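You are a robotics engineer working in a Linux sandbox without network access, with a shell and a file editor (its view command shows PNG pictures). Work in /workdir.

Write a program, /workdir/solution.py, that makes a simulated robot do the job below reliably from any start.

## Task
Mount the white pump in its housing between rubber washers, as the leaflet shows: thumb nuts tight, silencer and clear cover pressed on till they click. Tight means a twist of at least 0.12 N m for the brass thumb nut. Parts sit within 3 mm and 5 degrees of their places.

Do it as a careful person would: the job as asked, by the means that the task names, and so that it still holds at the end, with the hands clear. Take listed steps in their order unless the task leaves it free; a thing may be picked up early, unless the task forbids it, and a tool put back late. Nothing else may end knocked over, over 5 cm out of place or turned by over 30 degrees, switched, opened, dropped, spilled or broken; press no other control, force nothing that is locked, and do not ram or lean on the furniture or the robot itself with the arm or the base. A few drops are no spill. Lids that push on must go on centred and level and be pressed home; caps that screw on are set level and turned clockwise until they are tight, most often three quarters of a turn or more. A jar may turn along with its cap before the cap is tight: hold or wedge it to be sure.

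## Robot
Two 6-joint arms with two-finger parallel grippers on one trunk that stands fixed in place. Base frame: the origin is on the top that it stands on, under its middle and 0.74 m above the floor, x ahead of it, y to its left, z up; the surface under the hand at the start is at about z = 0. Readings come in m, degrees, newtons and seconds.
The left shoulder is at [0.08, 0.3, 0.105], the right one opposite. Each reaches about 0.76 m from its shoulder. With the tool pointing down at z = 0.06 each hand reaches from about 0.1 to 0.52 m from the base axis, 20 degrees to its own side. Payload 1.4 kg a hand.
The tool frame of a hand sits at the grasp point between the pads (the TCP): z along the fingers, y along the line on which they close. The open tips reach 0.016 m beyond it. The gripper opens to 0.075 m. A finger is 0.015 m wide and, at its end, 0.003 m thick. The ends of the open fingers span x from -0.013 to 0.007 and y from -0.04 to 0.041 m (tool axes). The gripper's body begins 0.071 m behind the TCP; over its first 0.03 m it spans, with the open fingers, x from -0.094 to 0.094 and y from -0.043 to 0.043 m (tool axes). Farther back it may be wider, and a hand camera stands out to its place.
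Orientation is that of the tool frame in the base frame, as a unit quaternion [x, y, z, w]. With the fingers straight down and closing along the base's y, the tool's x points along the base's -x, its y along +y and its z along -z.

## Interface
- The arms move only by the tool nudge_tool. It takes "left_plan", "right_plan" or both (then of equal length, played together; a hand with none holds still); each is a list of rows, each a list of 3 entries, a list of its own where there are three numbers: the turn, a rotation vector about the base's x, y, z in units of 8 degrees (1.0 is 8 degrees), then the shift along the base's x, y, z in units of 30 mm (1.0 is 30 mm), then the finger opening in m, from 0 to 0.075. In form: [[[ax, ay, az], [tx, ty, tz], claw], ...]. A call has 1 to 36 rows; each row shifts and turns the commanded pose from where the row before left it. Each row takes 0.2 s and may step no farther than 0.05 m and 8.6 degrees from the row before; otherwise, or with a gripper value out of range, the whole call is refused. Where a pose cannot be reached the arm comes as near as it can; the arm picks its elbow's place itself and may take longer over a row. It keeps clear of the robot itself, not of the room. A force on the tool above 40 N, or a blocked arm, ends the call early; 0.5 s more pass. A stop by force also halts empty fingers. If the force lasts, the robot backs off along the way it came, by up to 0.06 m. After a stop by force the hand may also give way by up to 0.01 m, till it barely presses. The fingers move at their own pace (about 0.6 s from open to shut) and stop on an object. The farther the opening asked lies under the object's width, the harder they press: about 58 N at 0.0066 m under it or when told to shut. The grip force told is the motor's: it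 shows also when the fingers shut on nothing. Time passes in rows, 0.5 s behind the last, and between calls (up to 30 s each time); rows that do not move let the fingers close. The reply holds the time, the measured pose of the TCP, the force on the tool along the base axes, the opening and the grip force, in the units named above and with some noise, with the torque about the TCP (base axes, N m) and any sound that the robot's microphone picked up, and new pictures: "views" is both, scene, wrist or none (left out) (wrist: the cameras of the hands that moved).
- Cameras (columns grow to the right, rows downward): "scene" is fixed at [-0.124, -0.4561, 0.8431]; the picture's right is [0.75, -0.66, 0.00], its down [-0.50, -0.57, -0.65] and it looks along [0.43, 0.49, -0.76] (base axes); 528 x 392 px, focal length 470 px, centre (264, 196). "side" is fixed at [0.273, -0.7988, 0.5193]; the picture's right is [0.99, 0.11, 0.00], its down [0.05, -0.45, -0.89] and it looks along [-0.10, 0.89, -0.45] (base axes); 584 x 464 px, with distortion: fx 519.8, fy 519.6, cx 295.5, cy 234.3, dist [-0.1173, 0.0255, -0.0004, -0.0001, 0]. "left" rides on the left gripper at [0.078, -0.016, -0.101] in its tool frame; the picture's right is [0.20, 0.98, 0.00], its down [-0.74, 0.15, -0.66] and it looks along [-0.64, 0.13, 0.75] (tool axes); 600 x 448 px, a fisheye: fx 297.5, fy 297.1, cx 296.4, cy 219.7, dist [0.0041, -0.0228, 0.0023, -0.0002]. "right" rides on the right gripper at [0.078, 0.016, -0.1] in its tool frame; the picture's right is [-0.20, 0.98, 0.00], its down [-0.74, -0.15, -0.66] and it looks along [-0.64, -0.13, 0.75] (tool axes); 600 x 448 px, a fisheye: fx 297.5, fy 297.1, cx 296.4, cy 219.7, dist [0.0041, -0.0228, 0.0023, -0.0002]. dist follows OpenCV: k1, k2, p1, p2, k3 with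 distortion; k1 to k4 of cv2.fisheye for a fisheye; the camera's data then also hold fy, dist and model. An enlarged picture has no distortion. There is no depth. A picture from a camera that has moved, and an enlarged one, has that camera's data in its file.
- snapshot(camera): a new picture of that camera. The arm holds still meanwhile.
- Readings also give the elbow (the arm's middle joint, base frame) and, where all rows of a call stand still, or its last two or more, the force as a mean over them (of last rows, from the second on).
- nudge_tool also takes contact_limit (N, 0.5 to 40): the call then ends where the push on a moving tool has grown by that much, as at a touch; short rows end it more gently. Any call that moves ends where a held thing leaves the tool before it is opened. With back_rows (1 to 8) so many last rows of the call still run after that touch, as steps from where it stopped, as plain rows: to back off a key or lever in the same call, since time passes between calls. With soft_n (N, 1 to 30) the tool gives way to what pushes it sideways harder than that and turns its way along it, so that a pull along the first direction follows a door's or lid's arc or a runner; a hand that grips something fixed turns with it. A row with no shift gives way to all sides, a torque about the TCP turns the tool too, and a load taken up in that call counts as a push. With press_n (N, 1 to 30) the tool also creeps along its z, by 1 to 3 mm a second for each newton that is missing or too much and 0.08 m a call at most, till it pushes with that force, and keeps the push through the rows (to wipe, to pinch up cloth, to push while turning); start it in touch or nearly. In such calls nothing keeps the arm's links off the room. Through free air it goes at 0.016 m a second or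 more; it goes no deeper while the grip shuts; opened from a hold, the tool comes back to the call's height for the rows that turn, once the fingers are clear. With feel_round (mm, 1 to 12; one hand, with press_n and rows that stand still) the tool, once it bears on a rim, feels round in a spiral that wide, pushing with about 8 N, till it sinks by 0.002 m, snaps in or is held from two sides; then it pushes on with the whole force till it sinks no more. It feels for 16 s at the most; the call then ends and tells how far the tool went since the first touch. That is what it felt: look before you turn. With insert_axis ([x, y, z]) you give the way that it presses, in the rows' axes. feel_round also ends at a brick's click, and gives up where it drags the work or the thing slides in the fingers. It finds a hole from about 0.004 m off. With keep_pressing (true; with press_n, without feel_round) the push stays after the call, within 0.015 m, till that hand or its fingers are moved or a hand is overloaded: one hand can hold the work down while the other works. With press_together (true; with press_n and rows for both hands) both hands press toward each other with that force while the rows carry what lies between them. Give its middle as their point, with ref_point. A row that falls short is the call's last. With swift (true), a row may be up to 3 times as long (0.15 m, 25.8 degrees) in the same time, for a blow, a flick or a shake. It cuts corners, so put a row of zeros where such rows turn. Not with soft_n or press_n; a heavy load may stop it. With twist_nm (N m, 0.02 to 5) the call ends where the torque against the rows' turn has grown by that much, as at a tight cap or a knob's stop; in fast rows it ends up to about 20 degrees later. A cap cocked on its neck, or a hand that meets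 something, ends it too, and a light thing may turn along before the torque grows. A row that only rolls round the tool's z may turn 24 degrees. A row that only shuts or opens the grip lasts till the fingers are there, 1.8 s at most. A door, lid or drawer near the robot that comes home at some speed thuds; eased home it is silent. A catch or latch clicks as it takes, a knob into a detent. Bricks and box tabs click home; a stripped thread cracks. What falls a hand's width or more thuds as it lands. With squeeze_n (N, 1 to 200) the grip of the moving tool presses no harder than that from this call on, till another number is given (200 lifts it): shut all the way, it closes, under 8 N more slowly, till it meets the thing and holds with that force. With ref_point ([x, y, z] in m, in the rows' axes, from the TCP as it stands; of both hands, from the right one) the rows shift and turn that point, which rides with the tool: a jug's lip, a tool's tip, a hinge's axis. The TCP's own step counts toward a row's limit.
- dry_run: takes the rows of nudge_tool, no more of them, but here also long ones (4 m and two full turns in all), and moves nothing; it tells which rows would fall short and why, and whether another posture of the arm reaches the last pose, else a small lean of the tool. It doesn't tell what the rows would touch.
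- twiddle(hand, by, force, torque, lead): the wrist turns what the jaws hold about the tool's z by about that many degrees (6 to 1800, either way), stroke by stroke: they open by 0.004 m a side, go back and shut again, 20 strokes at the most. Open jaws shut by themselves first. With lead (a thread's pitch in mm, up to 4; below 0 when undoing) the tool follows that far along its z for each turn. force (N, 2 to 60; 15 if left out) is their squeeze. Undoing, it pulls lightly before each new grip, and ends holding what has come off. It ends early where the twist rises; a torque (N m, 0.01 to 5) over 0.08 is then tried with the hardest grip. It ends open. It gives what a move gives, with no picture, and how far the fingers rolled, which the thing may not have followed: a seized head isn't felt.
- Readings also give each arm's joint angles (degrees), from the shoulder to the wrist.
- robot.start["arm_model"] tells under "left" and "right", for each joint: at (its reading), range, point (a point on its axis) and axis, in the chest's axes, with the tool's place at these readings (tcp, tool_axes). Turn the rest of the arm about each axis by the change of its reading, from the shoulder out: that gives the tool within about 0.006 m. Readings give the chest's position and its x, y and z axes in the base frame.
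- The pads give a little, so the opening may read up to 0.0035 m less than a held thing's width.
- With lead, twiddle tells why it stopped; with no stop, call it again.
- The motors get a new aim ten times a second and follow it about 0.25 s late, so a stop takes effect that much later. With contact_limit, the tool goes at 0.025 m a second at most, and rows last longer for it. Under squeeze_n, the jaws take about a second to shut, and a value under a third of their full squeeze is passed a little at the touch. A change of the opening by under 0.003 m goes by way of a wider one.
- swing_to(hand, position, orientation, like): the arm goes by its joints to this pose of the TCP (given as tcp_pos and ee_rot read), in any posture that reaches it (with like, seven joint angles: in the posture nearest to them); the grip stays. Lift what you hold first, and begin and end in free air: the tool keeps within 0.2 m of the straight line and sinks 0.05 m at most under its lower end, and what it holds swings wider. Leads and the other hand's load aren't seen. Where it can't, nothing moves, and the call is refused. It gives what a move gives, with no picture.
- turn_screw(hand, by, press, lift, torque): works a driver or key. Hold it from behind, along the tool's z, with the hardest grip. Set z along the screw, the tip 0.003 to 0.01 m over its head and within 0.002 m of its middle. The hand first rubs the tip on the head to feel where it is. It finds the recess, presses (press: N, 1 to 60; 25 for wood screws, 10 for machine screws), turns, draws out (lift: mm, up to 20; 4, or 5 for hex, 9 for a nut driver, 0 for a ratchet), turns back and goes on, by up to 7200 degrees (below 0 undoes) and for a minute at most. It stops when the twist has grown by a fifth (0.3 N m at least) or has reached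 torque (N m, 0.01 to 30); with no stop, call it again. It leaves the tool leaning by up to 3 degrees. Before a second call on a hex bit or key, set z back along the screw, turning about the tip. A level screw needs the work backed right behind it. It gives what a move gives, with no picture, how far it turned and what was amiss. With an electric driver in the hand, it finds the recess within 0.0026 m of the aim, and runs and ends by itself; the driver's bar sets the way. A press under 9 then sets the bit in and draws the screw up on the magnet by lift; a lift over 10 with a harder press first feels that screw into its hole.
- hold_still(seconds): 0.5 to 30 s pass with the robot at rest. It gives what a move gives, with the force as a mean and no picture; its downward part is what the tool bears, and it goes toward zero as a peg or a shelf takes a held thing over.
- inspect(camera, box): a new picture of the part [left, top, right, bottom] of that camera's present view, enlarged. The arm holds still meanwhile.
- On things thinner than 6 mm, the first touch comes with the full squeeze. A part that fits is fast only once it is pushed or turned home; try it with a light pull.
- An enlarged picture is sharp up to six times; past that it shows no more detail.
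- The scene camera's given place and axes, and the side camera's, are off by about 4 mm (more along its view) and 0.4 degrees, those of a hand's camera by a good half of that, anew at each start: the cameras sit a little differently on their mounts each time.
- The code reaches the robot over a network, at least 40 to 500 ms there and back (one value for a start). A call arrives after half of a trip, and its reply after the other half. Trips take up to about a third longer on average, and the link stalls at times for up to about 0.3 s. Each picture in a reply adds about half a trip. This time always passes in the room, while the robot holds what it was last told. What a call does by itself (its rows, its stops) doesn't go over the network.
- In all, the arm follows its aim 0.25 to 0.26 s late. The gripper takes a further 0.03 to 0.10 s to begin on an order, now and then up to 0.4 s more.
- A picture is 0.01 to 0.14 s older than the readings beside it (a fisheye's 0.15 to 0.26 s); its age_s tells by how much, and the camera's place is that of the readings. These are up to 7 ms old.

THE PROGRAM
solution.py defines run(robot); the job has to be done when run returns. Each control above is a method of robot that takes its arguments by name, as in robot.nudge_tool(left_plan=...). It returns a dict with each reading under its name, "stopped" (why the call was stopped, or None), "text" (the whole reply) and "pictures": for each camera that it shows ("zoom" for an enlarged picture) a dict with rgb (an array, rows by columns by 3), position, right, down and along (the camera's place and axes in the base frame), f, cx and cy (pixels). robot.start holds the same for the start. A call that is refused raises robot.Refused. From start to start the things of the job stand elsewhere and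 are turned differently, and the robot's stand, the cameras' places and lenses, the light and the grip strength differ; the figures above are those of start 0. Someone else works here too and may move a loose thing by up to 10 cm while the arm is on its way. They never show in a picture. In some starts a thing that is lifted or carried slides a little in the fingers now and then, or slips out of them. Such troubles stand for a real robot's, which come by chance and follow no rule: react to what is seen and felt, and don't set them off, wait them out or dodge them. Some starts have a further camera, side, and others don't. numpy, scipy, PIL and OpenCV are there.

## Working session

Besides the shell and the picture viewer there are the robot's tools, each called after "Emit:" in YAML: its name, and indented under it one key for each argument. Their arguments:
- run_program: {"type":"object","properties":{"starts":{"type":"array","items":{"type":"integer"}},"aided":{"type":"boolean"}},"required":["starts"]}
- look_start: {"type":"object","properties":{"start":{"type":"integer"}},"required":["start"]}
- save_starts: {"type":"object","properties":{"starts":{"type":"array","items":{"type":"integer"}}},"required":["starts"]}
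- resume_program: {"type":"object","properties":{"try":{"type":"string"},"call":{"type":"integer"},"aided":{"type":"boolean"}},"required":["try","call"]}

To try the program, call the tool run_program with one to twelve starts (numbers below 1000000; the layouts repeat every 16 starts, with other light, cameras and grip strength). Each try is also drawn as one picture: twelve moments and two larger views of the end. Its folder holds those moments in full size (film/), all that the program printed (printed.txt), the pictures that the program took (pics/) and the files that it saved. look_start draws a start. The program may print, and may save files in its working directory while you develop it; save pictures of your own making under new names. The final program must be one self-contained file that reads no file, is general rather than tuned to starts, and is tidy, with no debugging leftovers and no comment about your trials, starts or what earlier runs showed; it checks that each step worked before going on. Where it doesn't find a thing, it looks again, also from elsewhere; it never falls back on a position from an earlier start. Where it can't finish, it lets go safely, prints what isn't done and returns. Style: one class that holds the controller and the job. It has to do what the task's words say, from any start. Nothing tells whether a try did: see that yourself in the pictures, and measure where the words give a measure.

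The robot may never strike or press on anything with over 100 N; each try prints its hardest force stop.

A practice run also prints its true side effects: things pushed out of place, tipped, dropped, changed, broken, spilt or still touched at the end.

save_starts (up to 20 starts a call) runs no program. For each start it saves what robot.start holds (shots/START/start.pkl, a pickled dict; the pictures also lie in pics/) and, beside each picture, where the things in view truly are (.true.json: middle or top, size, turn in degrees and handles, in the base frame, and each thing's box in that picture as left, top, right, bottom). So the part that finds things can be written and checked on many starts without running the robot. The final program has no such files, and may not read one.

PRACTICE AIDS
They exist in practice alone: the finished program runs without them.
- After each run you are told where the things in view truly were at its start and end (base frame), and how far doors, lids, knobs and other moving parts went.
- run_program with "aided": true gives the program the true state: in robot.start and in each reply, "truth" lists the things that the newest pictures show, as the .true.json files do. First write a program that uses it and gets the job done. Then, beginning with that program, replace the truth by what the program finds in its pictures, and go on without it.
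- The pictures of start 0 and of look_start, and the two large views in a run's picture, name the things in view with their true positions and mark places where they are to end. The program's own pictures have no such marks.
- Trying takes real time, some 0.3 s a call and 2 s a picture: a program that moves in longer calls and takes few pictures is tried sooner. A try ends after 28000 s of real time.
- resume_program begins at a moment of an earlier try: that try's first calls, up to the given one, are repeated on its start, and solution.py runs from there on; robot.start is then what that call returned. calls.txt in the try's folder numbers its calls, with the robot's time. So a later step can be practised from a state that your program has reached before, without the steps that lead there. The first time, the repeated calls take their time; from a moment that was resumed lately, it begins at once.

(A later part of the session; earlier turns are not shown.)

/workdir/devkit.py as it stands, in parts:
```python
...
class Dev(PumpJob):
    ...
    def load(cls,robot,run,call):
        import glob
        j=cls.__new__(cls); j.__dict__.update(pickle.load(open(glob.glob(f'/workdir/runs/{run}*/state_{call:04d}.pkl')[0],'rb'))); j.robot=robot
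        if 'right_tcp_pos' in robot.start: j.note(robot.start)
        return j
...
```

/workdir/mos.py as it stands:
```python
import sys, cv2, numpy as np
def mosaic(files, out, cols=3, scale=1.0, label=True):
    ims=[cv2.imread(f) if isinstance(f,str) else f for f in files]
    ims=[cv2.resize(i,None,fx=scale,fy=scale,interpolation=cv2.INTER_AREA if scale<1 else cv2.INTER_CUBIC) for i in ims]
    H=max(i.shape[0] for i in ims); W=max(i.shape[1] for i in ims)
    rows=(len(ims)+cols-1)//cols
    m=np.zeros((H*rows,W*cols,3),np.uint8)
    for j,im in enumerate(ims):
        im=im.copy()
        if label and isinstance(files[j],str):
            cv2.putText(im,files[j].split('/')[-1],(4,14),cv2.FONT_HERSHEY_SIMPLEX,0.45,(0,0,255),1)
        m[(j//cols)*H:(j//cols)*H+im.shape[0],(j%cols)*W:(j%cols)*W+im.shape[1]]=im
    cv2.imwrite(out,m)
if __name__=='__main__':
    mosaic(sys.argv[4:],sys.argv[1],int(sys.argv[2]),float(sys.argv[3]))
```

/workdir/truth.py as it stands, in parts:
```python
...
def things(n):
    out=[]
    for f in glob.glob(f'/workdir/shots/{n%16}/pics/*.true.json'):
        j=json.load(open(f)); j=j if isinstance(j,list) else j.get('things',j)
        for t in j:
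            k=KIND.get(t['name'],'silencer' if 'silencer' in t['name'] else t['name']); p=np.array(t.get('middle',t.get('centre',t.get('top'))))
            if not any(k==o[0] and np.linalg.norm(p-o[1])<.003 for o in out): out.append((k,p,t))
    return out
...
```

View /workdir/tmp/m.png

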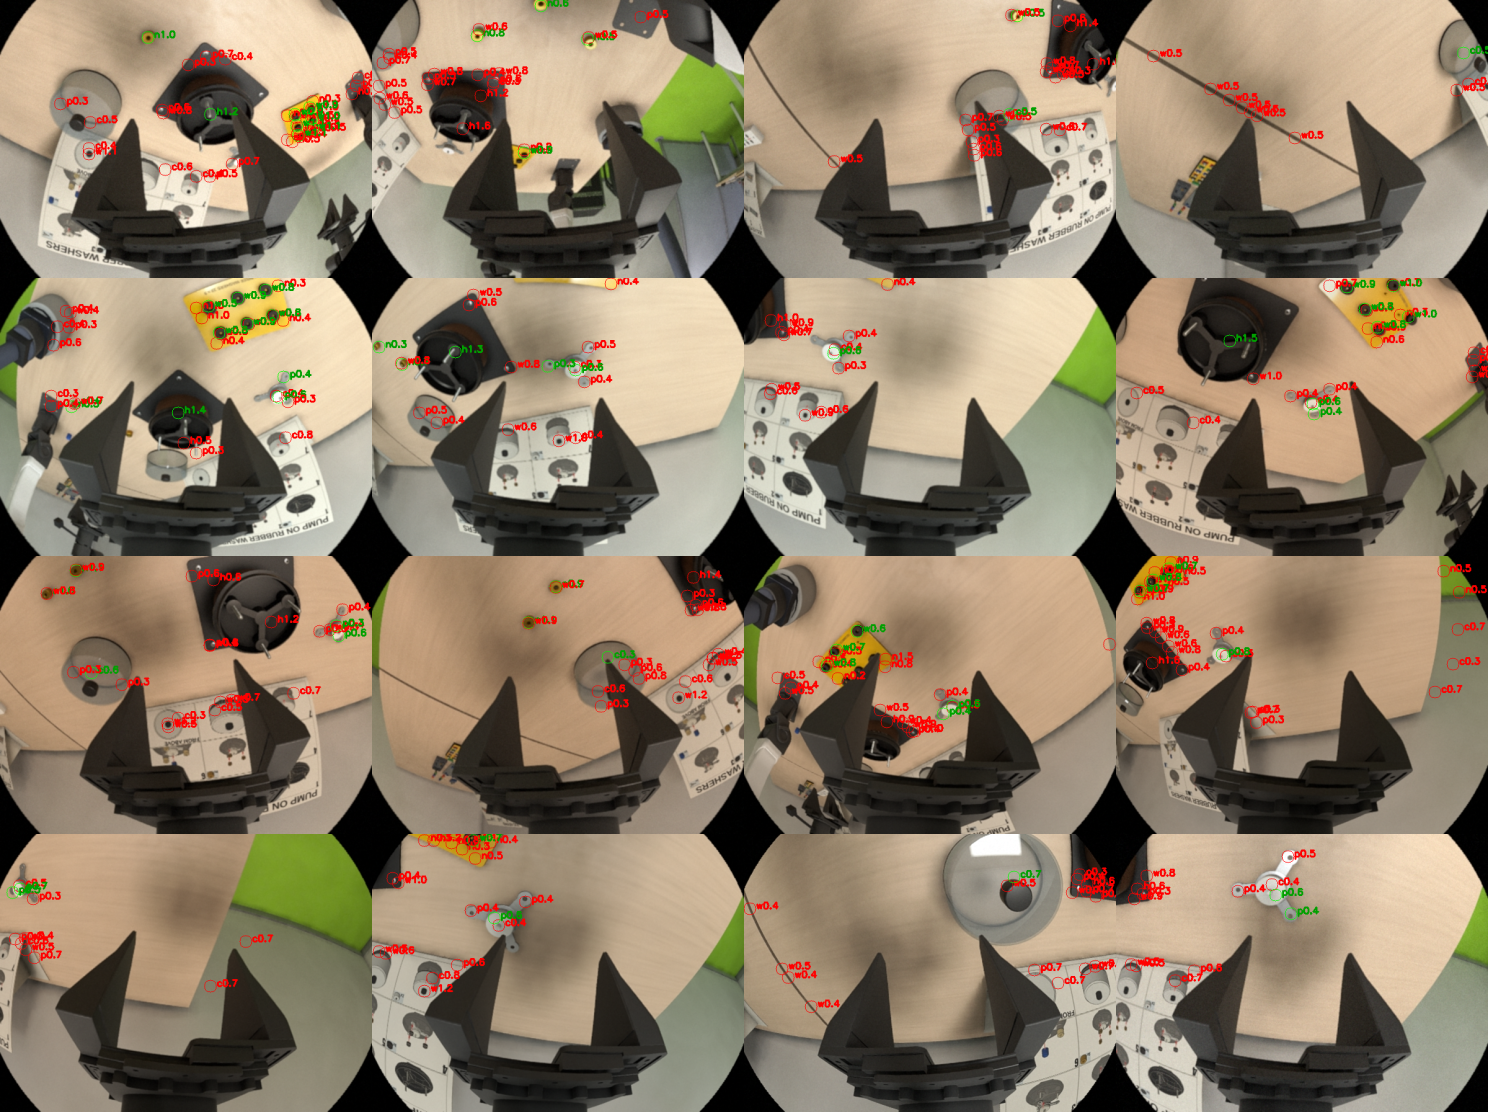

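View /workdir/start0/pics/000_scene.png

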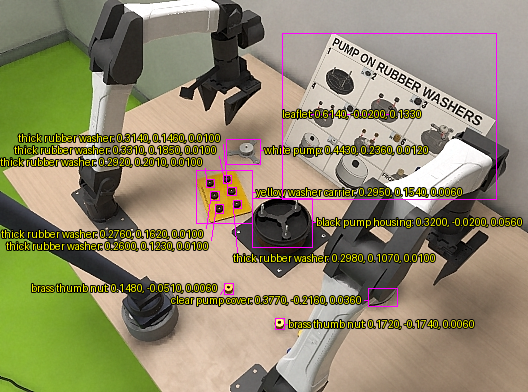

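View /workdir/start0/pics/000_side.png

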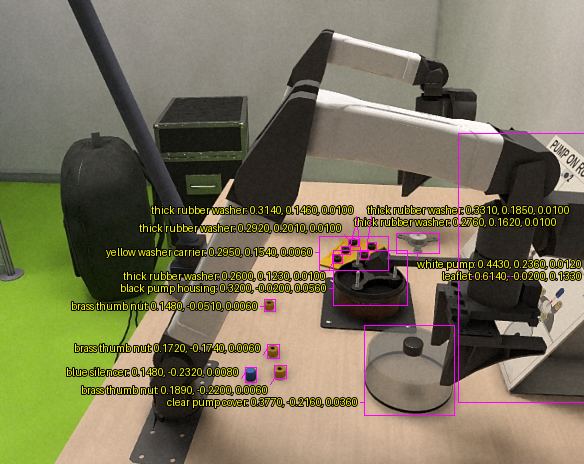

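```bash
cd /workdir; for f in x7.py x8.py x9.py; do echo "--- $f"; cat $f; done; ls runs; ls runs/010*/ | head -30
```

```text
--- x7.py
def main(robot):
    j=Dev.load(robot,'014',278); arm=j.arms[0]
    seat=frame(STUDS[2]+UP*NUT_SEAT); z=.080
    mid=bearing(carry(j.housing(),seat[:3,3])-arm.points[0])
    def back(to):
        path=around(j,arm,seat,np.linspace(mid+wrapped(yaw_of(j,arm)-mid),mid+to*DEG,10)[1:])
        r=j.play(arm,j.steps_along(arm,path,.03,25*DEG)+[STILL],swift=True); where(j,arm,seat,'back',r)
        j.settle(arm,j.true_pose(arm,path[-1])[0],1.5*MM,2)
    def fwd(to,pace,squeeze,twist,n=10):
        path=around(j,arm,seat,np.linspace(mid+wrapped(yaw_of(j,arm)-mid),mid+to*DEG,n)[1:])
        steps=j.steps_along(arm,path,.03,pace*DEG)
        r=j.play(arm,[STILL]+steps+[STILL],[0]*(1+len(steps))+[.028],swift=pace>8,twist_nm=twist,squeeze_n=squeeze); where(j,arm,seat,f'turned {squeeze} {twist}',r)
        if r['stopped']:
            r=j.set_opening(arm,.028,1); where(j,arm,seat,'open',r); return True
    for k in range(3):
        back(115); z=nut_look(j,arm,seat,z)
        stop=fwd(-115,25,20,.15); z=nut_look(j,arm,seat,z)
        if stop: break
    j.dump()
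    for sq,tw in ((20,.15),(20,.25),(30,.25),(30,.35),(200,.35),(200,.5),(200,.8),(200,1.5)):
        back(90); fwd(20,3,sq,tw,4); z=nut_look(j,arm,seat,z)
--- x8.py
def main(robot):
    j=Dev.load(robot,'015',289); arm=j.arms[0]
    j.mounted.append(SimpleNamespace(kind='nut',pose=frame(STUDS[2]+UP*NUT_SEAT)))
    for i in (0,1):
        seat=frame(STUDS[i]+UP*NUT_SEAT); arm=grab(j,'nut',seat); s2=bring(j,arm,seat)
        r=j.line(arm,j.tool_for(arm,raised(s2,.002)),pace=.003); report(j,arm,'down',s2,r)
        j.set_opening(arm,.028); arm.held=None; stops=0; z=.083
        for k in range(16):
            stops=stops+1 if j.stroke(arm,seat) else 0
            where(j,arm,seat,f'stroke {k}',robot.log[-1][2])
            if k%4==0 or stops: z=nut_look(j,arm,seat,z)
            if stops==2: break
        j.mounted.append(SimpleNamespace(kind='nut',pose=seat))
    j.dump('nuts')
    for kind,z0 in (('silencer',BOSS_TOP+.009+PUMP_TOP),('cover',FLANGE_TOP)):
        seat=frame(UP*z0); arm=grab(j,kind,seat); j.dump('held')
        top=j.entry_height(kind) if kind=='silencer' else .061
        if kind=='cover':
            seat=seat@upright(0,j.seat_turn(arm,kind,arm.held.pose,seat)[1])
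            j.travel(arm,j.tool_for(arm,raised(seat,.112-z0))); j.look_at_housing(arm)
            j.settle(arm,j.tool_for(arm,raised(seat,.068-z0)))
            for k in range(2):
                pic=j.look_at_housing(arm)
                if pic: j.fit_held(arm,pic,spread(.5*MM,.5*DEG))
                j.settle(arm,j.tool_for(arm,raised(seat,.064-z0)))
        else: seat=bring(j,arm,seat)
        j.dump('above'); z=top
        for k in range(16):
            r=j.line(arm,j.tool_for(arm,raised(seat,z-z0)),pace=.002,rest=2) if k==0 else j.play(arm,[np.r_[0,0,-.002,0,0,0],STILL,STILL])
            report(j,arm,f'step {k}',seat,r); print('     mean',r.get(arm.hand+'_mean force'))
            if r['stopped'] or 'click' in r['text'] or r[arm.hand+'_ft_force'][2]>30: break
        pic=j.look_at_housing(arm)
        if pic: j.fit_held(arm,pic,spread([.5*MM,.5*MM,2*MM],DEG)); report(j,arm,'seen',seat,r)
        j.line(arm,raised(j.pose(arm),.003)); j.set_opening(arm,PARTS[kind].opening); arm.held=None
        j.line(arm,raised(j.pose(arm),.03),pace=.01)
        pic=j.look_at_housing(arm) or j.zoom(arm,carry(j.housing(),UP*.09),.08); p,s=j.fit_part(arm,pic,kind,j.housing()@seat,spread([MM,MM,3*MM],DEG)); print('seated',s,st(step_between(seat,inv(j.housing())@p)))
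        j.mounted.append(SimpleNamespace(kind=kind,pose=seat)); j.dump(kind)
--- x9.py
def main(robot):
    j=Dev(robot); arm=j.arms[0]; j.errors[3:]=0; j.park(j.arms[1]); arm.opening=.028; j.travel(arm,frame([.28,-.2,.14],tool_axes(.4,0))); out=[]
    for b in (-60,0,60,100):
        for sw in (-105,-60,0,60,105):
            for tilt in (0,-16):
                lo,hi=.06,.22
                def test(r):
                    t=SimpleNamespace(kind='nut',pose=frame(arm.points[0]*[1,1,0]+r*heading(np.array(b*DEG)))); g=j.grip_pose(t,(b+sw)*DEG,tilt*DEG)
                    return j.meets_robot(arm,g),g
                for k in range(5):
                    m=(lo+hi)/2
                    if test(m)[0]: lo=m
                    else: hi=m
                t=SimpleNamespace(kind='nut',pose=frame(arm.points[0]*[1,1,0]+hi*heading(np.array(b*DEG)))); g=j.grip_pose(t,(b+sw)*DEG,tilt*DEG)
                print(b,sw,tilt,'rmin',round(hi*1000),'reach',j.reaches(arm,g),'clear',round(1000*clearance(carry(g,gripper_points(.028)),FIXTURES)))
    print(robot.log[-1][2]['text'][:300])
002_start2
003_start2
004_start2
005_start2
006_start2
007_start2
008_start13
008_start3
009_start0
010_start0
011_start0
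012_start0
013_start0
014_start0
015_start0
016_start0
017_start3
calls.txt
film
film.png
fit
log.pkl
pics
printed.txt
solution.py
```

```bash
cd /workdir; cat x2.py; grep -n "down\|pick\|line up\|==" runs/010*/printed.txt | cut -c1-170 | head -50; tail -30 runs/017*/printed.txt | cut -c1-200
```

```text
def truth_things(start):
    KIND={'thick rubber washer':'washer','white pump':'pump','brass thumb nut':'nut','clear pump cover':'cover','black pump housing':'housing'}
    return [SimpleNamespace(kind=KIND.get(t['name'],'silencer' if 'silencer' in t['name'] else t['name']),pose=upright([*t['centre'][:2],t['foot_top_z'][0]])) for t in start['truth']]
def report(j,arm,tag,seat,r):
    p=j.held_pose(arm); print(f'#{j.n()}',tag,st(step_between(seat,p)),'F',r[arm.hand+'_ft_force'],'w',arm.width,arm.grip)
def prepare(robot):
    j=Dev(robot); T=truth_things(robot.start); H=[t for t in T if t.kind=='housing'][0]
    j.errors[:2]=H.pose[:2,3]; j.doubt[0,0]=j.doubt[1,1]=.002**2; j.loose=[t for t in T if t.kind in PARTS]
    for arm in j.arms: j.calibrate_camera(arm)
    for arm in j.arms: j.calibrate_arm(arm); print(j.errors[:3]*1000,np.degrees(j.errors[arm.states[:24]]))
    return j
def put(j,kind,seat,offset=(0,0,0)):
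    thing=min([t for t in j.loose if t.kind==kind],key=lambda t:gap(t.pose,j.housing()))
    arm,yaw,tilt=j.plan_grip(thing,seat); print('==',kind,arm.hand,'yaw',yaw/DEG,'tilt',tilt/DEG)
    ok=j.pick(arm,thing,yaw,tilt)
    if kind=='pump' and arm.held is None: ok=j.pick(arm,thing,yaw,tilt)
    print('pick',ok,arm.width,arm.grip,st(step_between(frame((0,0,0),np.diag([-1.,1,-1])),arm.held.pose)))
    seat=seat@upright(0,j.seat_turn(arm,kind,arm.held.pose,seat)[1]); top=j.entry_height(kind)
    j.travel(arm,j.tool_for(arm,raised(seat,top+.014-seat[2,3]))); j.play(arm,[np.zeros(6)])
    aim=frame(offset)@seat
    print('line up',j.line_up(arm,aim,.4*MM),st(step_between(seat,j.held_pose(arm))))
    for z in list(np.arange(top,top-.007,-.002))+[seat[2,3]+.003,seat[2,3],seat[2,3]-.002]:
        r=j.line(arm,j.tool_for(arm,raised(aim,z-seat[2,3])),pace=.003,rest=1); report(j,arm,f'to {z*1000:.1f}',seat,r)
    j.set_opening(arm,PARTS[kind].opening); arm.held=None
    j.line(arm,raised(j.pose(arm),.035),pace=.01,rest=1)
    pic=j.look_at_housing(arm); p,s=j.fit_part(arm,pic,kind,j.housing()@seat,spread(MM,DEG)); print('seated',s,st(step_between(seat,inv(j.housing())@p)))
    j.mounted.append(SimpleNamespace(kind=kind,pose=seat))
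def main(robot):
    j=prepare(robot)
    for stud,off in zip(STUDS,(0,.001,.0018)): put(j,'washer',frame(stud+UP*BOSS_TOP),(0,off,0))
    put(j,'pump',frame(UP*(BOSS_TOP+.009)))
    for stud in STUDS: put(j,'washer',frame(stud+UP*(BOSS_TOP+.009+PUMP_PLATE)))
13:== washer right yaw 14.677976035900805 tilt 4.0
19:pick True 0.0178 15.7 [ 0.3  0.  18.1]mm [ 0.3  4.2 14.3]deg
28:line up True [-0.  -0.3 32.3]mm [-0.2 -0.1  0.1]deg
39:== washer left yaw -41.47854662307776 tilt 0.0
45:pick True 0.0173 17.0 [-2.1 -0.  18.3]mm [ -0.5   0.4 -41.3]deg
64:line up True [ 0.   0.7 33.7]mm [-0.1 -0.3 -0.2]deg
75:== washer left yaw -31.20190872971672 tilt 0.0
81:pick True 0.018 16.6 [-3.4  0.  17.7]mm [ -0.1  -0.  -31. ]deg
100:line up True [ 0.1  1.6 30.5]mm [-0.2  0.   0. ]deg
111:== pump left yaw -24.469597862527856 tilt 0.0
117:pick True 0.0349 28.6 [-2.7  0.1 20.7]mm [  0.3  -0.2 -48.8]deg
136:line up True [-1.  -0.1 22.2]mm [0.1 0.1 0.1]deg
147:== washer left yaw -32.54318910370665 tilt 10.0
153:pick True 0.0178 16.8 [-3.2  0.  17.6]mm [ -2.6   9.1 -32.4]deg
165:line up True [ 0.1 -0.3 21.4]mm [ 0.1  0.  -0.1]deg
176:== washer left yaw -22.96863187702073 tilt 0.0
182:pick True 0.0181 17.0 [-1.1 -0.1 18.3]mm [  0.8   0.4 -23.3]deg
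194:line up True [-0.4  0.2 21.1]mm [-0.1  0.   0. ]deg
205:== washer left yaw -23.079311453086408 tilt 0.0
211:pick True 0.0181 16.7 [ 1.8 -0.  19.9]mm [ -0.4   1.2 -23.4]deg
226:line up True [ 0.3 -0.4 22.2]mm [-0.2 -0.  -0.2]deg
  #180 TEXT right hand would fall short: row 7, 8, 9 (row 7: the arm would meet the robot's body; short by 0.021 m and 6.0 degrees; no clear posture reaches the last pose from here)
  #181 TEXT right hand would fall short: row 7, 8, 9 (row 7: the arm would meet the robot's body; short by 0.02 m and 5.0 degrees; no clear posture reaches the last pose from here)
  #182 TEXT right hand would fall short: row 7, 8, 9 (row 7: the arm would meet the robot's body; short by 0.02 m and 5.0 degrees; no clear posture reaches the last pose from here)
100 0 -16 rmin 220 reach True clear -17
  #183 TEXT every row is in reach
  #184 TEXT right hand would fall short: row 10 (row 10: the arm would meet the robot's body; short by 0.057 m and 0.0 degrees; no clear posture reaches the last pose from here)
  #185 TEXT right hand would fall short: row 10 (row 10: the arm would meet the robot's body; short by 0.056 m and 0.0 degrees; no clear posture reaches the last pose from here)
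  #186 TEXT right hand would fall short: row 10 (row 10: the arm would meet the robot's body; short by 0.029 m and 0.0 degrees; no clear posture reaches the last pose from here; it does with the tool 
  #187 TEXT right hand would fall short: row 10 (row 10: the arm would meet the robot's body; short by 0.004 m and 0.0 degrees; no clear posture reaches the last pose from here; it does with the tool 
100 60 0 rmin 140 reach True clear 2
  #188 TEXT right hand would fall short: row 8, 9, 10, 11 (row 8: the arm would meet the robot's body; short by 0.013 m and 9.0 degrees; another posture of the arm reaches the last pose)
  #189 TEXT right hand would fall short: row 7, 8, 9, 10 (row 7: the arm would meet the robot's body; short by 0.011 m and 6.0 degrees; another posture of the arm reaches the last pose)
  #190 TEXT right hand would fall short: row 7, 8, 9, 10 (row 7: the arm would meet the robot's body; short by 0.009 m and 4.0 degrees; no clear posture reaches the last pose from here; it does with t
  #191 TEXT right hand would fall short: row 7, 8, 9, 10 (row 7: the arm would meet the robot's body; short by 0.009 m and 4.0 degrees; no clear posture reaches the last pose from here; it does with t
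  #192 TEXT right hand would fall short: row 7, 8, 9, 10 (row 7: the arm would meet the robot's body; short by 0.012 m and 6.0 degrees; no clear posture reaches the last pose from here; it does with t
100 60 -16 rmin 220 reach True clear -17
  #193 TEXT right hand would fall short: row 10 (row 10: the arm would meet the robot's body; short by 0.012 m and 0.0 degrees; no clear posture reaches the last pose from here; it does with the tool 
  #194 TEXT every row is in reach
  #195 TEXT every row is in reach
  #196 TEXT every row is in reach
  #197 TEXT every row is in reach
100 105 0 rmin 145 reach True clear 15
  #198 TEXT right hand would fall short: row 12 (row 12: the arm would meet the robot's body; short by 0.014 m and 0.0 degrees; no clear posture reaches the last pose from here; it does with the tool 
  #199 TEXT every row is in reach
  #200 TEXT every row is in reach
  #201 TEXT every row is in reach
  #202 TEXT every row is in reach
100 105 -16 rmin 145 reach True clear 14
every row is in reach
calls 203 pics 0 real 83 cpu 9
```

```bash
cd /workdir; ls runs/010*/fit | tr '\n' ' '; grep -n "seated" runs/010*/printed.txt runs/016*/printed.txt; grep -v "settle\|housing right\|housing left" runs/016*/printed.txt | cut -c1-190 | tail -60
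```

```text
0001_fingers.jpg 0002_fingers.jpg 0008_housing.jpg 0011_housing.jpg 0014_housing.jpg 0017_housing.jpg 0021_housing.jpg 0024_housing.jpg 0027_housing.jpg 0030_housing.jpg 0035_washer.jpg 0040_washer.jpg 0048_washer.jpg 0053_housing.jpg 0053_washer.jpg 0058_housing.jpg 0058_washer.jpg 0065_housing.jpg 0065_washer.jpg 0075_housing.jpg 0075_washer.jpg 0081_washer.jpg 0084_washer.jpg 0092_washer.jpg 0097_housing.jpg 0097_washer.jpg 0104_housing.jpg 0104_washer.jpg 0111_housing.jpg 0111_washer.jpg 0118_housing.jpg 0118_washer.jpg 0125_housing.jpg 0125_washer.jpg 0132_housing.jpg 0132_washer.jpg 0148_housing.jpg 0148_washer.jpg 0153_washer.jpg 0158_washer.jpg 0166_washer.jpg 0171_housing.jpg 0171_washer.jpg 0178_housing.jpg 0178_washer.jpg 0185_housing.jpg 0185_washer.jpg 0192_housing.jpg 0192_washer.jpg 0199_housing.jpg 0199_washer.jpg 0206_housing.jpg 0206_washer.jpg 0222_housing.jpg 0222_washer.jpg 0227_pump.jpg 0231_pump.jpg 0239_pump.jpg 0244_housing.jpg 0244_pump.jpg 0251_housing.jpg 0251_pump.jpg 0258_housing.jpg 0258_pump.jpg 0265_housing.jpg 0265_pump.jpg 0272_housing.jpg 0272_pump.jpg 0277_housing.jpg 0277_pump.jpg 0293_housing.jpg 0293_pump.jpg 0298_washer.jpg 0303_washer.jpg 0311_washer.jpg 0316_housing.jpg 0316_washer.jpg 0323_housing.jpg 0323_washer.jpg 0330_housing.jpg 0330_washer.jpg 0337_housing.jpg 0337_washer.jpg 0347_housing.jpg 0347_washer.jpg 0352_washer.jpg 0357_washer.jpg 0363_washer.jpg 0368_housing.jpg 0368_washer.jpg 0375_housing.jpg 0375_washer.jpg 0382_housing.jpg 0382_washer.jpg 0387_housing.jpg 0387_washer.jpg 0397_housing.jpg 0397_washer.jpg 0402_washer.jpg 0405_washer.jpg 0413_washer.jpg 0418_housing.jpg 0418_washer.jpg 0425_housing.jpg 0425_washer.jpg 0432_housing.jpg 0432_washer.jpg 0439_housing.jpg 0439_washer.jpg 0446_housing.jpg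 0446_washer.jpg 0456_housing.jpg 0456_washer.jpg runs/010_start0/printed.txt:38:seated 0.39208465929106684 [-0.   0.3  0.3]mm [ 0.  -0.2 -0. ]deg
runs/010_start0/printed.txt:74:seated 0.38241628349668705 [ 0.3  0.  -0.2]mm [ 0.  -0.2  0. ]deg
runs/010_start0/printed.txt:110:seated 0.4883964880290902 [ 0.3  0.7 -0.5]mm [-0.1  0.2  0. ]deg
runs/010_start0/printed.txt:146:seated 0.7615422057814069 [0.5 0.7 1.1]mm [-0.   0.4  0. ]deg
runs/010_start0/printed.txt:175:seated 0.5154786306882347 [ 0.3  0.  -0. ]mm [0.1 0.  0. ]deg
runs/010_start0/printed.txt:204:seated 0.4371321918415811 [ 0.2  0.1 -0.1]mm [-0.1 -0.1  0. ]deg
runs/010_start0/printed.txt:236:seated 0.43344170963783585 [-0.2  0.5  0. ]mm [0.1 0.4 0. ]deg
runs/016_start0/printed.txt:289:seated 0.8171027573962701 [-0.1 -0.8  1.2]mm [-0.  0. -0.]deg
runs/016_start0/printed.txt:379:seated 0.5989423466226376 [-0.   0.4 -0.1]mm [ 0.7  0.  -0. ]deg
  #174 TEXT right joints allow a turn about the tool's z of: [120.0, -120.0]
#463 STATE above
  #175 TEXT right joints allow a turn about the tool's z of: [120.0, -120.0]
#464 step 0 [-0.4 -0.   9.3]mm [-0.1 -0.1  0.2]deg F [-0.2, -1.1, -1.5] w 0.0267 39.6
     mean [0.13, -0.58, -1.5]
  #176 TEXT right joints allow a turn about the tool's z of: [120.0, -120.0]
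#465 step 1 [-0.3  0.2  9.2]mm [-0.1 -0.1  0.2]deg F [0.2, -1.6, -0.5] w 0.0267 40.0
     mean [-0.56, -0.99, -0.86]
  #177 TEXT right joints allow a turn about the tool's z of: [120.0, -120.0]
#466 step 2 [-0.5  0.6  7.1]mm [-0.1 -0.1  0.2]deg F [0.5, 1.3, -0.2] w 0.0267 39.7
     mean [1.26, 0.65, 0.5]
  #178 TEXT right joints allow a turn about the tool's z of: [120.0, -120.0]
#467 step 3 [-0.4  0.6  4.2]mm [-0.1 -0.1  0.2]deg F [1.3, 1.2, 0.5] w 0.0267 40.3
     mean [2.93, 2.26, 1.6]
  #179 TEXT right joints allow a turn about the tool's z of: [120.0, -120.0]
#468 step 4 [0.5 0.6 3. ]mm [-0.2 -0.3  0.2]deg F [1.6, 0.4, 0.0] w 0.0267 40.0
     mean [0.76, 0.73, 0.2]
  #180 TEXT right joints allow a turn about the tool's z of: [120.0, -120.0]
#469 step 5 [0.7 0.8 0.8]mm [-0.2 -0.3  0.1]deg F [1.9, 0.9, 0.7] w 0.0267 40.7
     mean [2.56, 2.86, 1.8]
  #181 TEXT right joints allow a turn about the tool's z of: [120.0, -120.0]
#470 step 6 [0.6 0.8 0.6]mm [ 0.  -0.4  0.2]deg F [2.2, 2.5, 1.6] w 0.0267 39.9
     mean [5.15, 4.68, 3.47]
  #182 TEXT right joints allow a turn about the tool's z of: [120.0, -120.0]
#471 step 7 [0.7 0.9 0.3]mm [ 0.  -0.4  0.1]deg F [2.4, 2.5, 3.8] w 0.0267 39.8
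     mean [3.51, 3.19, 4.35]
  #183 TEXT right joints allow a turn about the tool's z of: [120.0, -120.0]
  #183 TEXT heard: snap
#472 step 8 [ 0.7  0.8 -0.2]mm [ 0.1 -0.5  0.1]deg F [3.1, 3.2, 5.4] w 0.0267 39.7
     mean [5.4, 4.69, 6.42]
  #184 TEXT right joints allow a turn about the tool's z of: [120.0, -120.0]
#473 step 9 [ 0.6  0.7 -0.1]mm [ 0.3 -0.7  0.1]deg F [3.1, 2.9, 5.3] w 0.0267 40.0
     mean [5.05, 4.69, 6.14]
  #185 TEXT right joints allow a turn about the tool's z of: [120.0, -120.0]
#474 step 10 [0.3 0.6 0.1]mm [ 0.5 -0.8  0.1]deg F [2.8, 1.7, 4.9] w 0.0267 39.8
     mean [3.96, 3.01, 5.48]
  #186 TEXT right joints allow a turn about the tool's z of: [120.0, -120.0]
#475 step 11 [ 0.3  0.6 -0. ]mm [ 0.5 -0.8  0.1]deg F [1.2, 1.9, 5.4] w 0.0267 39.8
     mean [1.41, 0.43, 5.58]
  #187 TEXT right joints allow a turn about the tool's z of: [120.0, -120.0]
#476 step 12 [ 0.4  0.7 -0.1]mm [ 0.7 -1.1  0.1]deg F [2.3, 2.4, 6.1] w 0.0267 39.9
     mean [3.63, 2.78, 7.61]
  #188 TEXT right joints allow a turn about the tool's z of: [120.0, -120.0]
#477 step 13 [ 0.9  1.5 -0.4]mm [ 1.1 -1.3  0. ]deg F [2.2, 1.9, 7.2] w 0.0267 39.9
     mean [3.74, 3.28, 8.85]
  #189 TEXT right joints allow a turn about the tool's z of: [120.0, -120.0]
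#478 step 14 [ 2.1  2.4 -1.2]mm [ 1.2 -1.5  0. ]deg F [3.9, 3.0, 8.6] w 0.0267 39.2
     mean [4.22, 3.26, 9.56]
  #190 TEXT right joints allow a turn about the tool's z of: [120.0, -120.0]
#479 step 15 [ 1.8  2.9 -1.4]mm [ 1.4 -1.4  0.2]deg F [3.9, 2.9, 9.9] w 0.0267 40.1
     mean [4.25, 3.07, 10.95]
#480 cover 0.58/0.78 at [327.7 -21.8  50.7] moved [ 0.5  0.3 -0.5]mm [-0.  -0.1 -0. ]deg
#480 seen [ 2.4  2.5 -0.8]mm [ 1.2 -1.4  0.1]deg F [3.9, 2.9, 9.9] w 0.0267 40.1
  #192 TEXT right joints allow a turn about the tool's z of: [120.0, -120.0]
  #193 TEXT right joints allow a turn about the tool's z of: [120.0, -120.0]
  #194 TEXT right joints allow a turn about the tool's z of: [120.0, -120.0]
#484 cover 0.60/1.00 at [325.3 -23.8  51.4] moved [-0.   0.4 -0.1]mm [ 0.7  0.  -0. ]deg
seated 0.5989423466226376 [-0.   0.4 -0.1]mm [ 0.7  0.  -0. ]deg
#484 STATE cover
calls 196 pics 36 real 889 cpu 14
```

```bash
cd /workdir; f=runs/010_start0/fit; python mos.py tmp/m.png 4 0.9 $f/0075_washer.jpg $f/0148_washer.jpg $f/0222_washer.jpg $f/0293_pump.jpg $f/0347_washer.jpg $f/0397_washer.jpg $f/0456_washer.jpg $f/0456_housing.jpg; sed -n 255,292p runs/016*/printed.txt | grep -v "joints allow" | cut -c1-160;  grep -n "stroke\|nut seen" runs/016*/printed.txt | cut -c1-200 | head -40
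```

```text
     mean [4.54, 1.03, 5.62]
#431 step 8 [-0.9  0.2  0.3]mm [ 0.6  0.6 -0.2]deg F [4.4, 1.0, 6.5] w 0.015 27.4
     mean [3.51, 0.8, 6.02]
#432 step 9 [-1.   0.4  0.2]mm [ 0.7  0.4 -0.2]deg F [2.9, 1.5, 6.7] w 0.015 27.3
     mean [2.87, 0.44, 6.82]
#433 step 10 [-1.2  0.6 -0. ]mm [ 1.   0.7 -0.4]deg F [4.3, 1.2, 6.5] w 0.015 27.1
     mean [4.38, 0.84, 7.65]
#434 step 11 [-1.4  0.8 -0.1]mm [ 1.2  0.9 -0.5]deg F [5.6, 0.9, 8.1] w 0.015 27.2
     mean [5.87, 1.08, 8.83]
#435 step 12 [-1.4  0.9 -0.3]mm [ 1.5  1.1 -0.6]deg F [7.3, 1.9, 9.3] w 0.015 26.5
     mean [6.78, 0.92, 10.02]
#436 step 13 [-1.7  0.6 -0.4]mm [ 1.7  1.4 -0.9]deg F [6.7, -0.2, 9.5] w 0.015 26.8
     mean [6.8, 0.33, 10.16]
#437 step 14 [-1.7  0.7 -0.5]mm [ 2.1  1.5 -1.1]deg F [8.4, -0.3, 10.1] w 0.015 27.4
     mean [7.4, 0.08, 11.12]
#438 step 15 [-1.8  0.7 -0.7]mm [ 2.3  1.7 -1.2]deg F [7.1, -0.4, 11.1] w 0.015 27.3
     mean [8.01, -0.32, 11.61]
#439 housing right 0.80/0.79 [ 0.8 -1.6  1.7]mm [ 0.2  0.3 -0.3]deg 
#439 silencer 0.77/0.60 at [324.9 -24.6  84.7] moved [ 0.1 -0.3 -0.3]mm [-1.2 -1.  -0. ]deg
#439 seen [-0.4 -0.5  0.9]mm [ 1.4  0.9 -1.6]deg F [7.1, -0.4, 11.1] w 0.015 27.3
  #152 TEXT right hand out of reach, approached as far as the arm can: row 1 (row 1: the arm can't take that pose from this posture; short by 0.0 m and 3.0 degr
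#443 housing right 0.80/0.85 [ 0.7  0.7 -1.5]mm [-0.1 -0.3  0.1]deg 
#443 silencer 0.82/1.00 at [325.1 -25.   85. ] moved [-0.2 -0.8  1.2]mm [-0.  0. -0.]deg
seated 0.8171027573962701 [-0.1 -0.8  1.2]mm [-0.  0. -0.]deg
#443 STATE silencer
== cover right yaw 14.85379133888088 tilt 10.0
30:#308 t568.6 stroke 0 tip [0.5 0.1 5.3] lean [-0.9 -0.3] J [ 35.5  29.   73.5  78.3  86.7 108.5] yaw -72.4 F [0.2, -0.6, 0.1] T [-0.06, 0.01, 0.06] w 0.0281 0.0
33:   nut seen 0.74 [ 0.  -0.5  4.3]mm [-0.2 -0.1  0. ]deg [([0.299, -0.057, 0.085], -160.0, 0), ([0.363, -0.02, 0.09], 11.0, 0), ([0.32, -0.02, 0.056], -90.0, 0)]
36:#311 t577.0 stroke 1 tip [ 1.2 -0.9  3.7] lean [-0.7 -0.4] J [ 35.4  29.1  73.9  77.9  86.6 108.5] yaw -72.5 F [2.5, 1.8, 0.3] T [-0.1, 0.02, 0.03] w 0.0274 0.1
41:#314 t586.1 stroke 2 tip [-0.8 -0.3  4.7] lean [-0.8 -0.6] J [ 35.7  29.   73.8  78.3  86.7 108.6] yaw -72.2 F [2.0, 1.5, 1.2] T [-0.05, 0.04, 0.01] w 0.0278 0.0
44:#316 t594.0 stroke 3 tip [ 0.3 -0.4  5.3] lean [-0.7 -0.1] J [ 35.4  28.8  73.9  77.9  86.4 108.3] yaw -72.2 F [2.0, 1.6, 0.3] T [-0.06, 0.08, 0.0] w 0.0278 0.1
47:#318 t601.9 stroke 4 tip [ 0.7 -0.4  5.1] lean [-0.5 -0.4] J [ 35.5  28.9  73.9  78.   86.7 108.4] yaw -72.2 F [0.7, 0.0, -0.5] T [-0.04, -0.03, 0.01] w 0.0279 0.0
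50:   nut seen 0.68 [ 0.1 -0.6  2.5]mm [-0.5  0.2 -0. ]deg [([0.298, -0.057, 0.085], -161.0, 0), ([0.363, -0.02, 0.088], -146.0, 0), ([0.32, -0.02, 0.056], -90.0, 0)]
55:#322 t612.0 stroke 5 tip [ 0.7 -1.2  4.1] lean [-0.9 -0.4] J [ 35.4  29.1  73.9  78.1  86.5 108.2] yaw -72.2 F [1.8, 1.1, 1.1] T [-0.02, -0.05, -0.03] w 0.0274 0.0
58:#324 t619.4 stroke 6 tip [ 1.2 -0.5  4.6] lean [-0.4 -0.4] J [ 35.5  28.8  74.2  77.7  86.7 108.4] yaw -72.3 F [2.4, 1.8, 0.9] T [-0.05, 0.06, -0.01] w 0.0276 0.0
61:#326 t627.1 stroke 7 tip [ 0.3 -0.5  4.1] lean [-0.5 -0.2] J [ 35.5  28.5  74.7  77.3  86.6 108.4] yaw -72.3 F [1.2, 1.2, 0.3] T [-0.04, -0.03, 0.02] w 0.0283 0.0
64:#328 t634.5 stroke 8 tip [ 0.2 -0.7  4.7] lean [-0.8 -0.5] J [ 35.5  29.   73.8  78.2  86.6 108.3] yaw -72.2 F [2.8, 1.5, 0.6] T [-0.09, 0.04, 0.02] w 0.0278 0.0
67:   nut seen 0.65 [ 0.1 -0.   1.1]mm [-0.7  0.   0. ]deg [([0.299, -0.057, 0.085], -160.0, 0), ([0.363, -0.02, 0.086], 48.0, 0), ([0.32, -0.02, 0.056], -90.0, 0)]
75:#334 t647.1 stroke 9 tip [-1.   0.3  4.2] lean [-0.3 -0.5] J [35.6 34.  66.1 80.6 86.9 80.5] yaw -44.3 F [-1.8, -1.5, -1.2] T [0.03, -0.03, 0.0] w 0.0281 0.1
78:   nut seen 0.62 [ 0.5 -0.1 -0.5]mm [ 0.6 -0.2 -0. ]deg [([0.299, -0.058, 0.085], -159.0, 0), ([0.363, -0.019, 0.085], -155.0, 0), ([0.32, -0.02, 0.056], -89.0, 0)]
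85:#339 t655.5 stroke 10 tip [0.2 0.8 5. ] lean [-0.1 -0. ] J [ 47.3  34.2  65.6  80.4  86.8 -77.3] yaw 125.3 F [-0.3, 0.2, 0.4] T [0.04, -0.04, 0.05] w 0.0283 0.1
88:   nut seen 0.68 [-0.1  0.9  0.2]mm [0.2 0.2 0. ]deg [([0.299, -0.058, 0.085], -160.0, 0), ([0.363, -0.02, 0.085], -160.0, 0), ([0.32, -0.02, 0.056], -89.0, 0)]
138:#369 t704.6 stroke 0 tip [0.2 1.7 5.2] lean [-0.7 -0.2] J [ 45.6  25.2  79.2  76.3  86.5 108. ] yaw -61.7 F [1.9, 2.1, 0.2] T [-0.04, -0.01, 0.0] w 0.0278 0.1
141:   nut seen 0.28 [0.4 0.7 0.6]mm [ 0.6  0.3 -0. ]deg [([0.298, -0.057, 0.085], -162.0, 0), ([0.363, -0.021, 0.085], -162.0, 0), ([0.32, -0.02, 0.056], -91.0, 0)]
144:#372 t714.4 stroke 1 tip [0.1 1.4 5.2] lean [-0.9 -0.4] J [ 45.5  25.5  78.8  76.8  86.4 107.9] yaw -61.5 F [2.2, 2.9, -0.2] T [0.03, 0.01, 0.05] w 0.0278 0.1
147:#374 t723.9 stroke 2 tip [-0.   0.7  5.7] lean [-0.7 -0. ] J [ 45.4  24.8  79.7  76.1  86.3 108.1] yaw -61.8 F [2.0, 1.7, 0.3] T [0.0, 0.02, 0.01] w 0.0278 0.1
150:#376 t733.2 stroke 3 tip [-0.1  0.4  4.7] lean [-0.4 -0.2] J [ 45.5  24.7  80.   75.8  86.6 108.1] yaw -61.7 F [0.4, 1.2, 0.9] T [0.01, -0.03, 0.03] w 0.0278 0.0
155:#379 t743.6 stroke 4 tip [-3.   2.2  4.1] lean [-1.2 -0.3] J [ 45.7  25.2  79.5  76.4  86.  108.1] yaw -61.5 F [-6.1, -7.1, -3.8] T [0.17, -0.07, 0.06] w 0.0276 0.0
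158:   nut seen 0.27 [ 0.3  0.1 -0.8]mm [-0.2  0.1 -0. ]deg [([0.298, -0.057, 0.085], -162.0, 0), ([0.363, -0.021, 0.085], -162.0, 0), ([0.32, -0.02, 0.056], -91.0, 0)]
161:#382 t753.5 stroke 5 tip [-2.3  1.9  5.1] lean [-0.7 -0. ] J [ 45.7  24.8  79.8  76.   86.3 108.1] yaw -61.5 F [2.1, 2.5, -0.4] T [0.0, 0.02, 0.01] w 0.0276 0.1
164:#384 t762.8 stroke 6 tip [-0.8  0.7  5.3] lean [-0.4 -0.3] J [ 45.6  24.7  79.8  76.1  86.7 108.4] yaw -61.9 F [1.9, 1.6, 0.4] T [-0.02, 0.01, 0.04] w 0.0278 0.0
170:#388 t774.8 stroke 7 tip [-2.3  2.8  4.5] lean [-0.6 -0.4] J [ 46.   25.1  79.5  76.3  86.6 108.9] yaw -62.1 F [1.9, 1.3, 1.1] T [-0.02, 0.06, 0.03] w 0.0276 0.0
173:#390 t784.1 stroke 8 tip [0.2 0.4 5.2] lean [-0.6 -0.4] J [ 45.5  25.1  79.3  76.5  86.7 108.4] yaw -62.1 F [1.5, 1.7, 0.7] T [-0.02, 0.03, 0.03] w 0.0278 0.0
176:   nut seen 0.66 [-0.1  2.2 -6.7]mm [-2.  -1.3  0. ]deg [([0.298, -0.057, 0.085], -162.0, 0), ([0.363, -0.021, 0.085], -162.0, 0), ([0.32, -0.02, 0.056], -91.0, 0)]
179:#393 t794.7 stroke 9 tip [-1.3  0.8  3.8] lean [-0.7 -0. ] J [ 45.6  24.8  80.1  75.7  86.2 108. ] yaw -61.6 F [0.4, 0.1, 0.3] T [0.03, 0.0, 0.04] w 0.0278 0.0
182:#395 t804.4 stroke 10 tip [0.6 0.5 5.5] lean [-0.6 -0.3] J [ 45.5  25.2  79.2  76.4  86.4 107.9] yaw -61.5 F [2.8, 1.9, 0.5] T [-0.02, -0.02, 0.02] w 0.0278 0.0
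187:#398 t814.7 stroke 11 tip [ 0.  -0.1  5.5] lean [-0.6 -0.7] J [ 45.6  25.3  79.   76.9  86.7 108.4] yaw -61.9 F [1.4, 1.7, 1.3] T [-0.02, -0.02, 0.03] w 0.0278 0.0
190:#400 t823.8 stroke 12 tip [0.2 0.5 5.4] lean [-0.3 -0.4] J [ 45.6  25.   79.4  76.3  86.6 108. ] yaw -61.5 F [0.7, 1.9, 0.1] T [-0.03, 0.02, 0.01] w 0.0278 0.0
193:   nut seen 0.64 [ 0.1  1.7 -7.5]mm [-1.4 -1.3  0. ]deg [([0.298, -0.057, 0.085], -162.0, 0), ([0.363, -0.021, 0.085], -162.0, 0), ([0.32, -0.02, 0.056], -91.0, 0)]
198:#404 t835.1 stroke 13 tip [0.8 0.6 5.6] lean [-0.7 -0.5] J [ 45.6  25.5  78.7  76.9  86.5 108.3] yaw -61.9 F [1.0, 2.0, 0.3] T [-0.08, 0.0, 0.0] w 0.0278 0.1
201:#406 t844.4 stroke 14 tip [-0.7  0.   5.1] lean [-0.4 -0.3] J [ 45.7  24.7  79.9  76.   86.6 108.5] yaw -62.0 F [-0.5, -0.8, -0.9] T [-0.01, -0.01, 0.01] w 0.0278 0.1
206:#409 t855.7 stroke 15 tip [-0.2 -1.2  4.5] lean [-1.  -0.7] J [ 45.5  25.3  79.3  76.8  86.4 108.3] yaw -62.0 F [-5.0, -4.6, -2.8] T [0.03, -0.06, -0.03] w 0.0276 0.1
```

View /workdir/tmp/m.png

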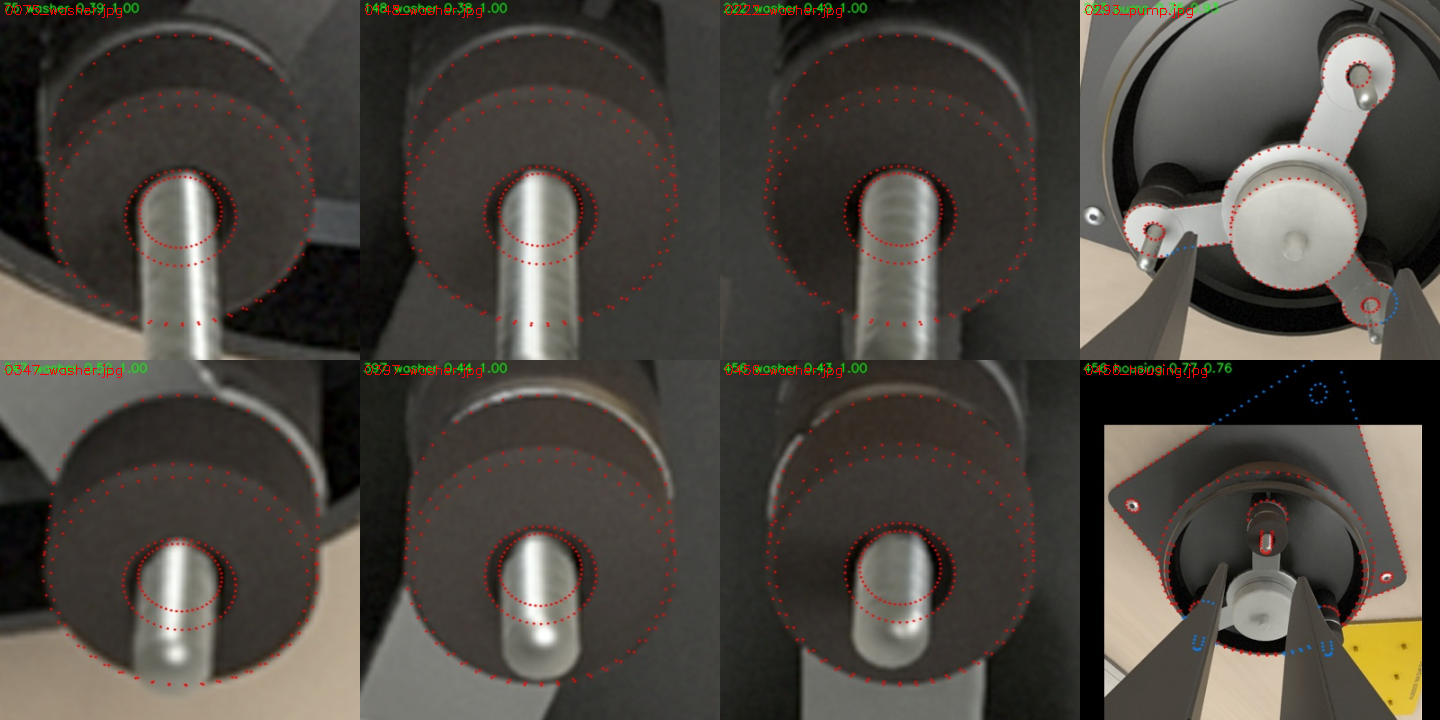

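```bash
cd /workdir; cp -r src src_ctx4
python - <<'E'
import pickle,truth,numpy as np
L=pickle.load(open('runs/016_start0/log.pkl','rb'))
print([ (i,r['heard']) for i,(n,k,r) in enumerate(L) if isinstance(r,dict) and r.get('heard')], 'heard' in L[5][2], set(str(r.get('stopped'))[:70] for n,k,r in L if isinstance(r,dict)))
for n in range(16):
    T=truth.things(n); c=[(p,t) for k,p,t in T if k=='carrier'][0]; a=np.radians(c[1]['yaw']); R=np.array([[np.cos(a),np.sin(a)],[-np.sin(a),np.cos(a)]])
    W=np.array([R@(p-c[0])[:2] for k,p,t in T if k=='washer'])*1000; G=np.array([[x,y] for x in(-42,0,42) for y in(-21,21)])
    d=np.linalg.norm(W[:,None]-G,axis=2); lf=[t for k,p,t in T if k=='leaflet'][0]
    print(n,c[1]['size'],[(np.round(w),np.round(np.sort(x)[:2],1),t['foot_top_z'],t['tilt']) for w,x,t in zip(W,d,[t for k,p,t in T if k=='washer']) if x.min()>3],'leaflet',lf['centre'],lf['yaw'])
E
sed -n 225,256p runs/016*/printed.txt | grep -v "joints allow\|mean" | cut -c1-160
```

```text
[(138, 'snap'), (183, 'snap')] False {'stopped in row 4 (right hand): the torque grew by the amount asked; th', 'stopped in row 11 (right hand): the torque grew by the amount asked; t', 'None'}
0 [0.14, 0.1, 0.011] [] leaflet [0.614, -0.02, 0.133] -90.0
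1 [0.14, 0.1, 0.011] [] leaflet [0.617, -0.037, 0.133] -90.0
2 [0.14, 0.1, 0.011] [(array([-49.,  36.]), array([17. , 51.7]), [0.005, 0.014], 0)] leaflet [0.614, -0.02, 0.133] -90.0
3 [0.14, 0.1, 0.011] [] leaflet [0.619, -0.041, 0.133] -90.0
4 [0.14, 0.1, 0.011] [] leaflet [0.606, -0.014, 0.133] -88.0
5 [0.14, 0.1, 0.011] [] leaflet [0.618, -0.066, 0.133] -91.0
6 [0.14, 0.1, 0.011] [] leaflet [0.614, -0.07, 0.133] -90.0
7 [0.14, 0.1, 0.011] [(array([36., 41.]), array([21.3, 40.9]), [0.005, 0.014], 0)] leaflet [0.596, -0.056, 0.133] -86.0
8 [0.14, 0.1, 0.011] [] leaflet [0.614, -0.12, 0.133] -90.0
9 [0.14, 0.1, 0.011] [(array([ 39., -40.]), array([18.9, 43.6]), [0.005, 0.014], 0)] leaflet [0.614, -0.02, 0.133] -90.0
10 [0.14, 0.1, 0.011] [(array([-57., -34.]), array([19.8, 57. ]), [0.005, 0.014], 0)] leaflet [0.608, -0.101, 0.133] -86.0
11 [0.14, 0.1, 0.011] [] leaflet [0.614, 0.03, 0.133] -90.0
12 [0.14, 0.1, 0.011] [] leaflet [0.615, -0.051, 0.133] -90.0
13 [0.14, 0.1, 0.011] [(array([-60., -37.]), array([23.8, 60.3]), [0.005, 0.014], 0), (array([  6., -40.]), array([19.7, 40.8]), [0.005, 0.014], 0), (array([ 51., -30.]), array([12.2, 51.4]), [0.005, 0.014], 0)] leaflet [0.618, -0.279, 0.133] -89.0
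14 [0.14, 0.1, 0.011] [(array([-61., -26.]), array([20.2, 51.1]), [0.005, 0.014], 0)] leaflet [0.6, -0.099, 0.133] -90.0
15 [0.14, 0.1, 0.011] [] leaflet [0.614, -0.12, 0.133] -90.0
#421 settle x1 [-0.7  0.  -0.4]mm [-0.3 -0.1 -0. ]deg
#422 housing right 0.81/0.80 [-0.3 -0.1 -0.1]mm [-0.1  0.   0. ]deg 
#422 silencer 0.79/0.59 at [324.6 -23.8  95. ] moved [ 0.  0. -0.]mm [-0. -0. -0.]deg
line up True [-0.6  0.4 11.2]mm [-0.3 -0.1  0. ]deg
#422 STATE above
#423 step 0 [-0.5 -0.2  9. ]mm [0.1 0.2 0. ]deg F [-1.8, 0.0, 0.3] w 0.015 27.1
#424 step 1 [-0.5 -0.8  5.9]mm [-0.1  0.6  0.1]deg F [-8.4, -2.8, -1.9] w 0.015 27.2
#425 step 2 [-0.4 -0.5  5.6]mm [-0.   0.5  0.1]deg F [0.2, 0.5, 0.4] w 0.015 27.5
#426 step 3 [-0.2 -0.6  2.9]mm [-0.1  0.5 -0. ]deg F [0.0, 0.3, 1.7] w 0.015 27.3
  #138 TEXT heard: snap
#427 step 4 [-0.7 -1.   0.8]mm [-0.1  0.6  0.1]deg F [1.4, 1.1, 1.2] w 0.015 27.5
#428 step 5 [-0.5 -0.9  0.6]mm [-0.1  0.4  0.1]deg F [2.3, 0.8, 3.6] w 0.015 27.3
#429 step 6 [-0.7 -0.5  0.5]mm [ 0.1  0.5 -0.1]deg F [3.7, 0.6, 4.5] w 0.015 27.2
#430 step 7 [-0.8 -0.3  0.4]mm [ 0.3  0.6 -0.1]deg F [5.2, 1.5, 5.5] w 0.015 26.8
```

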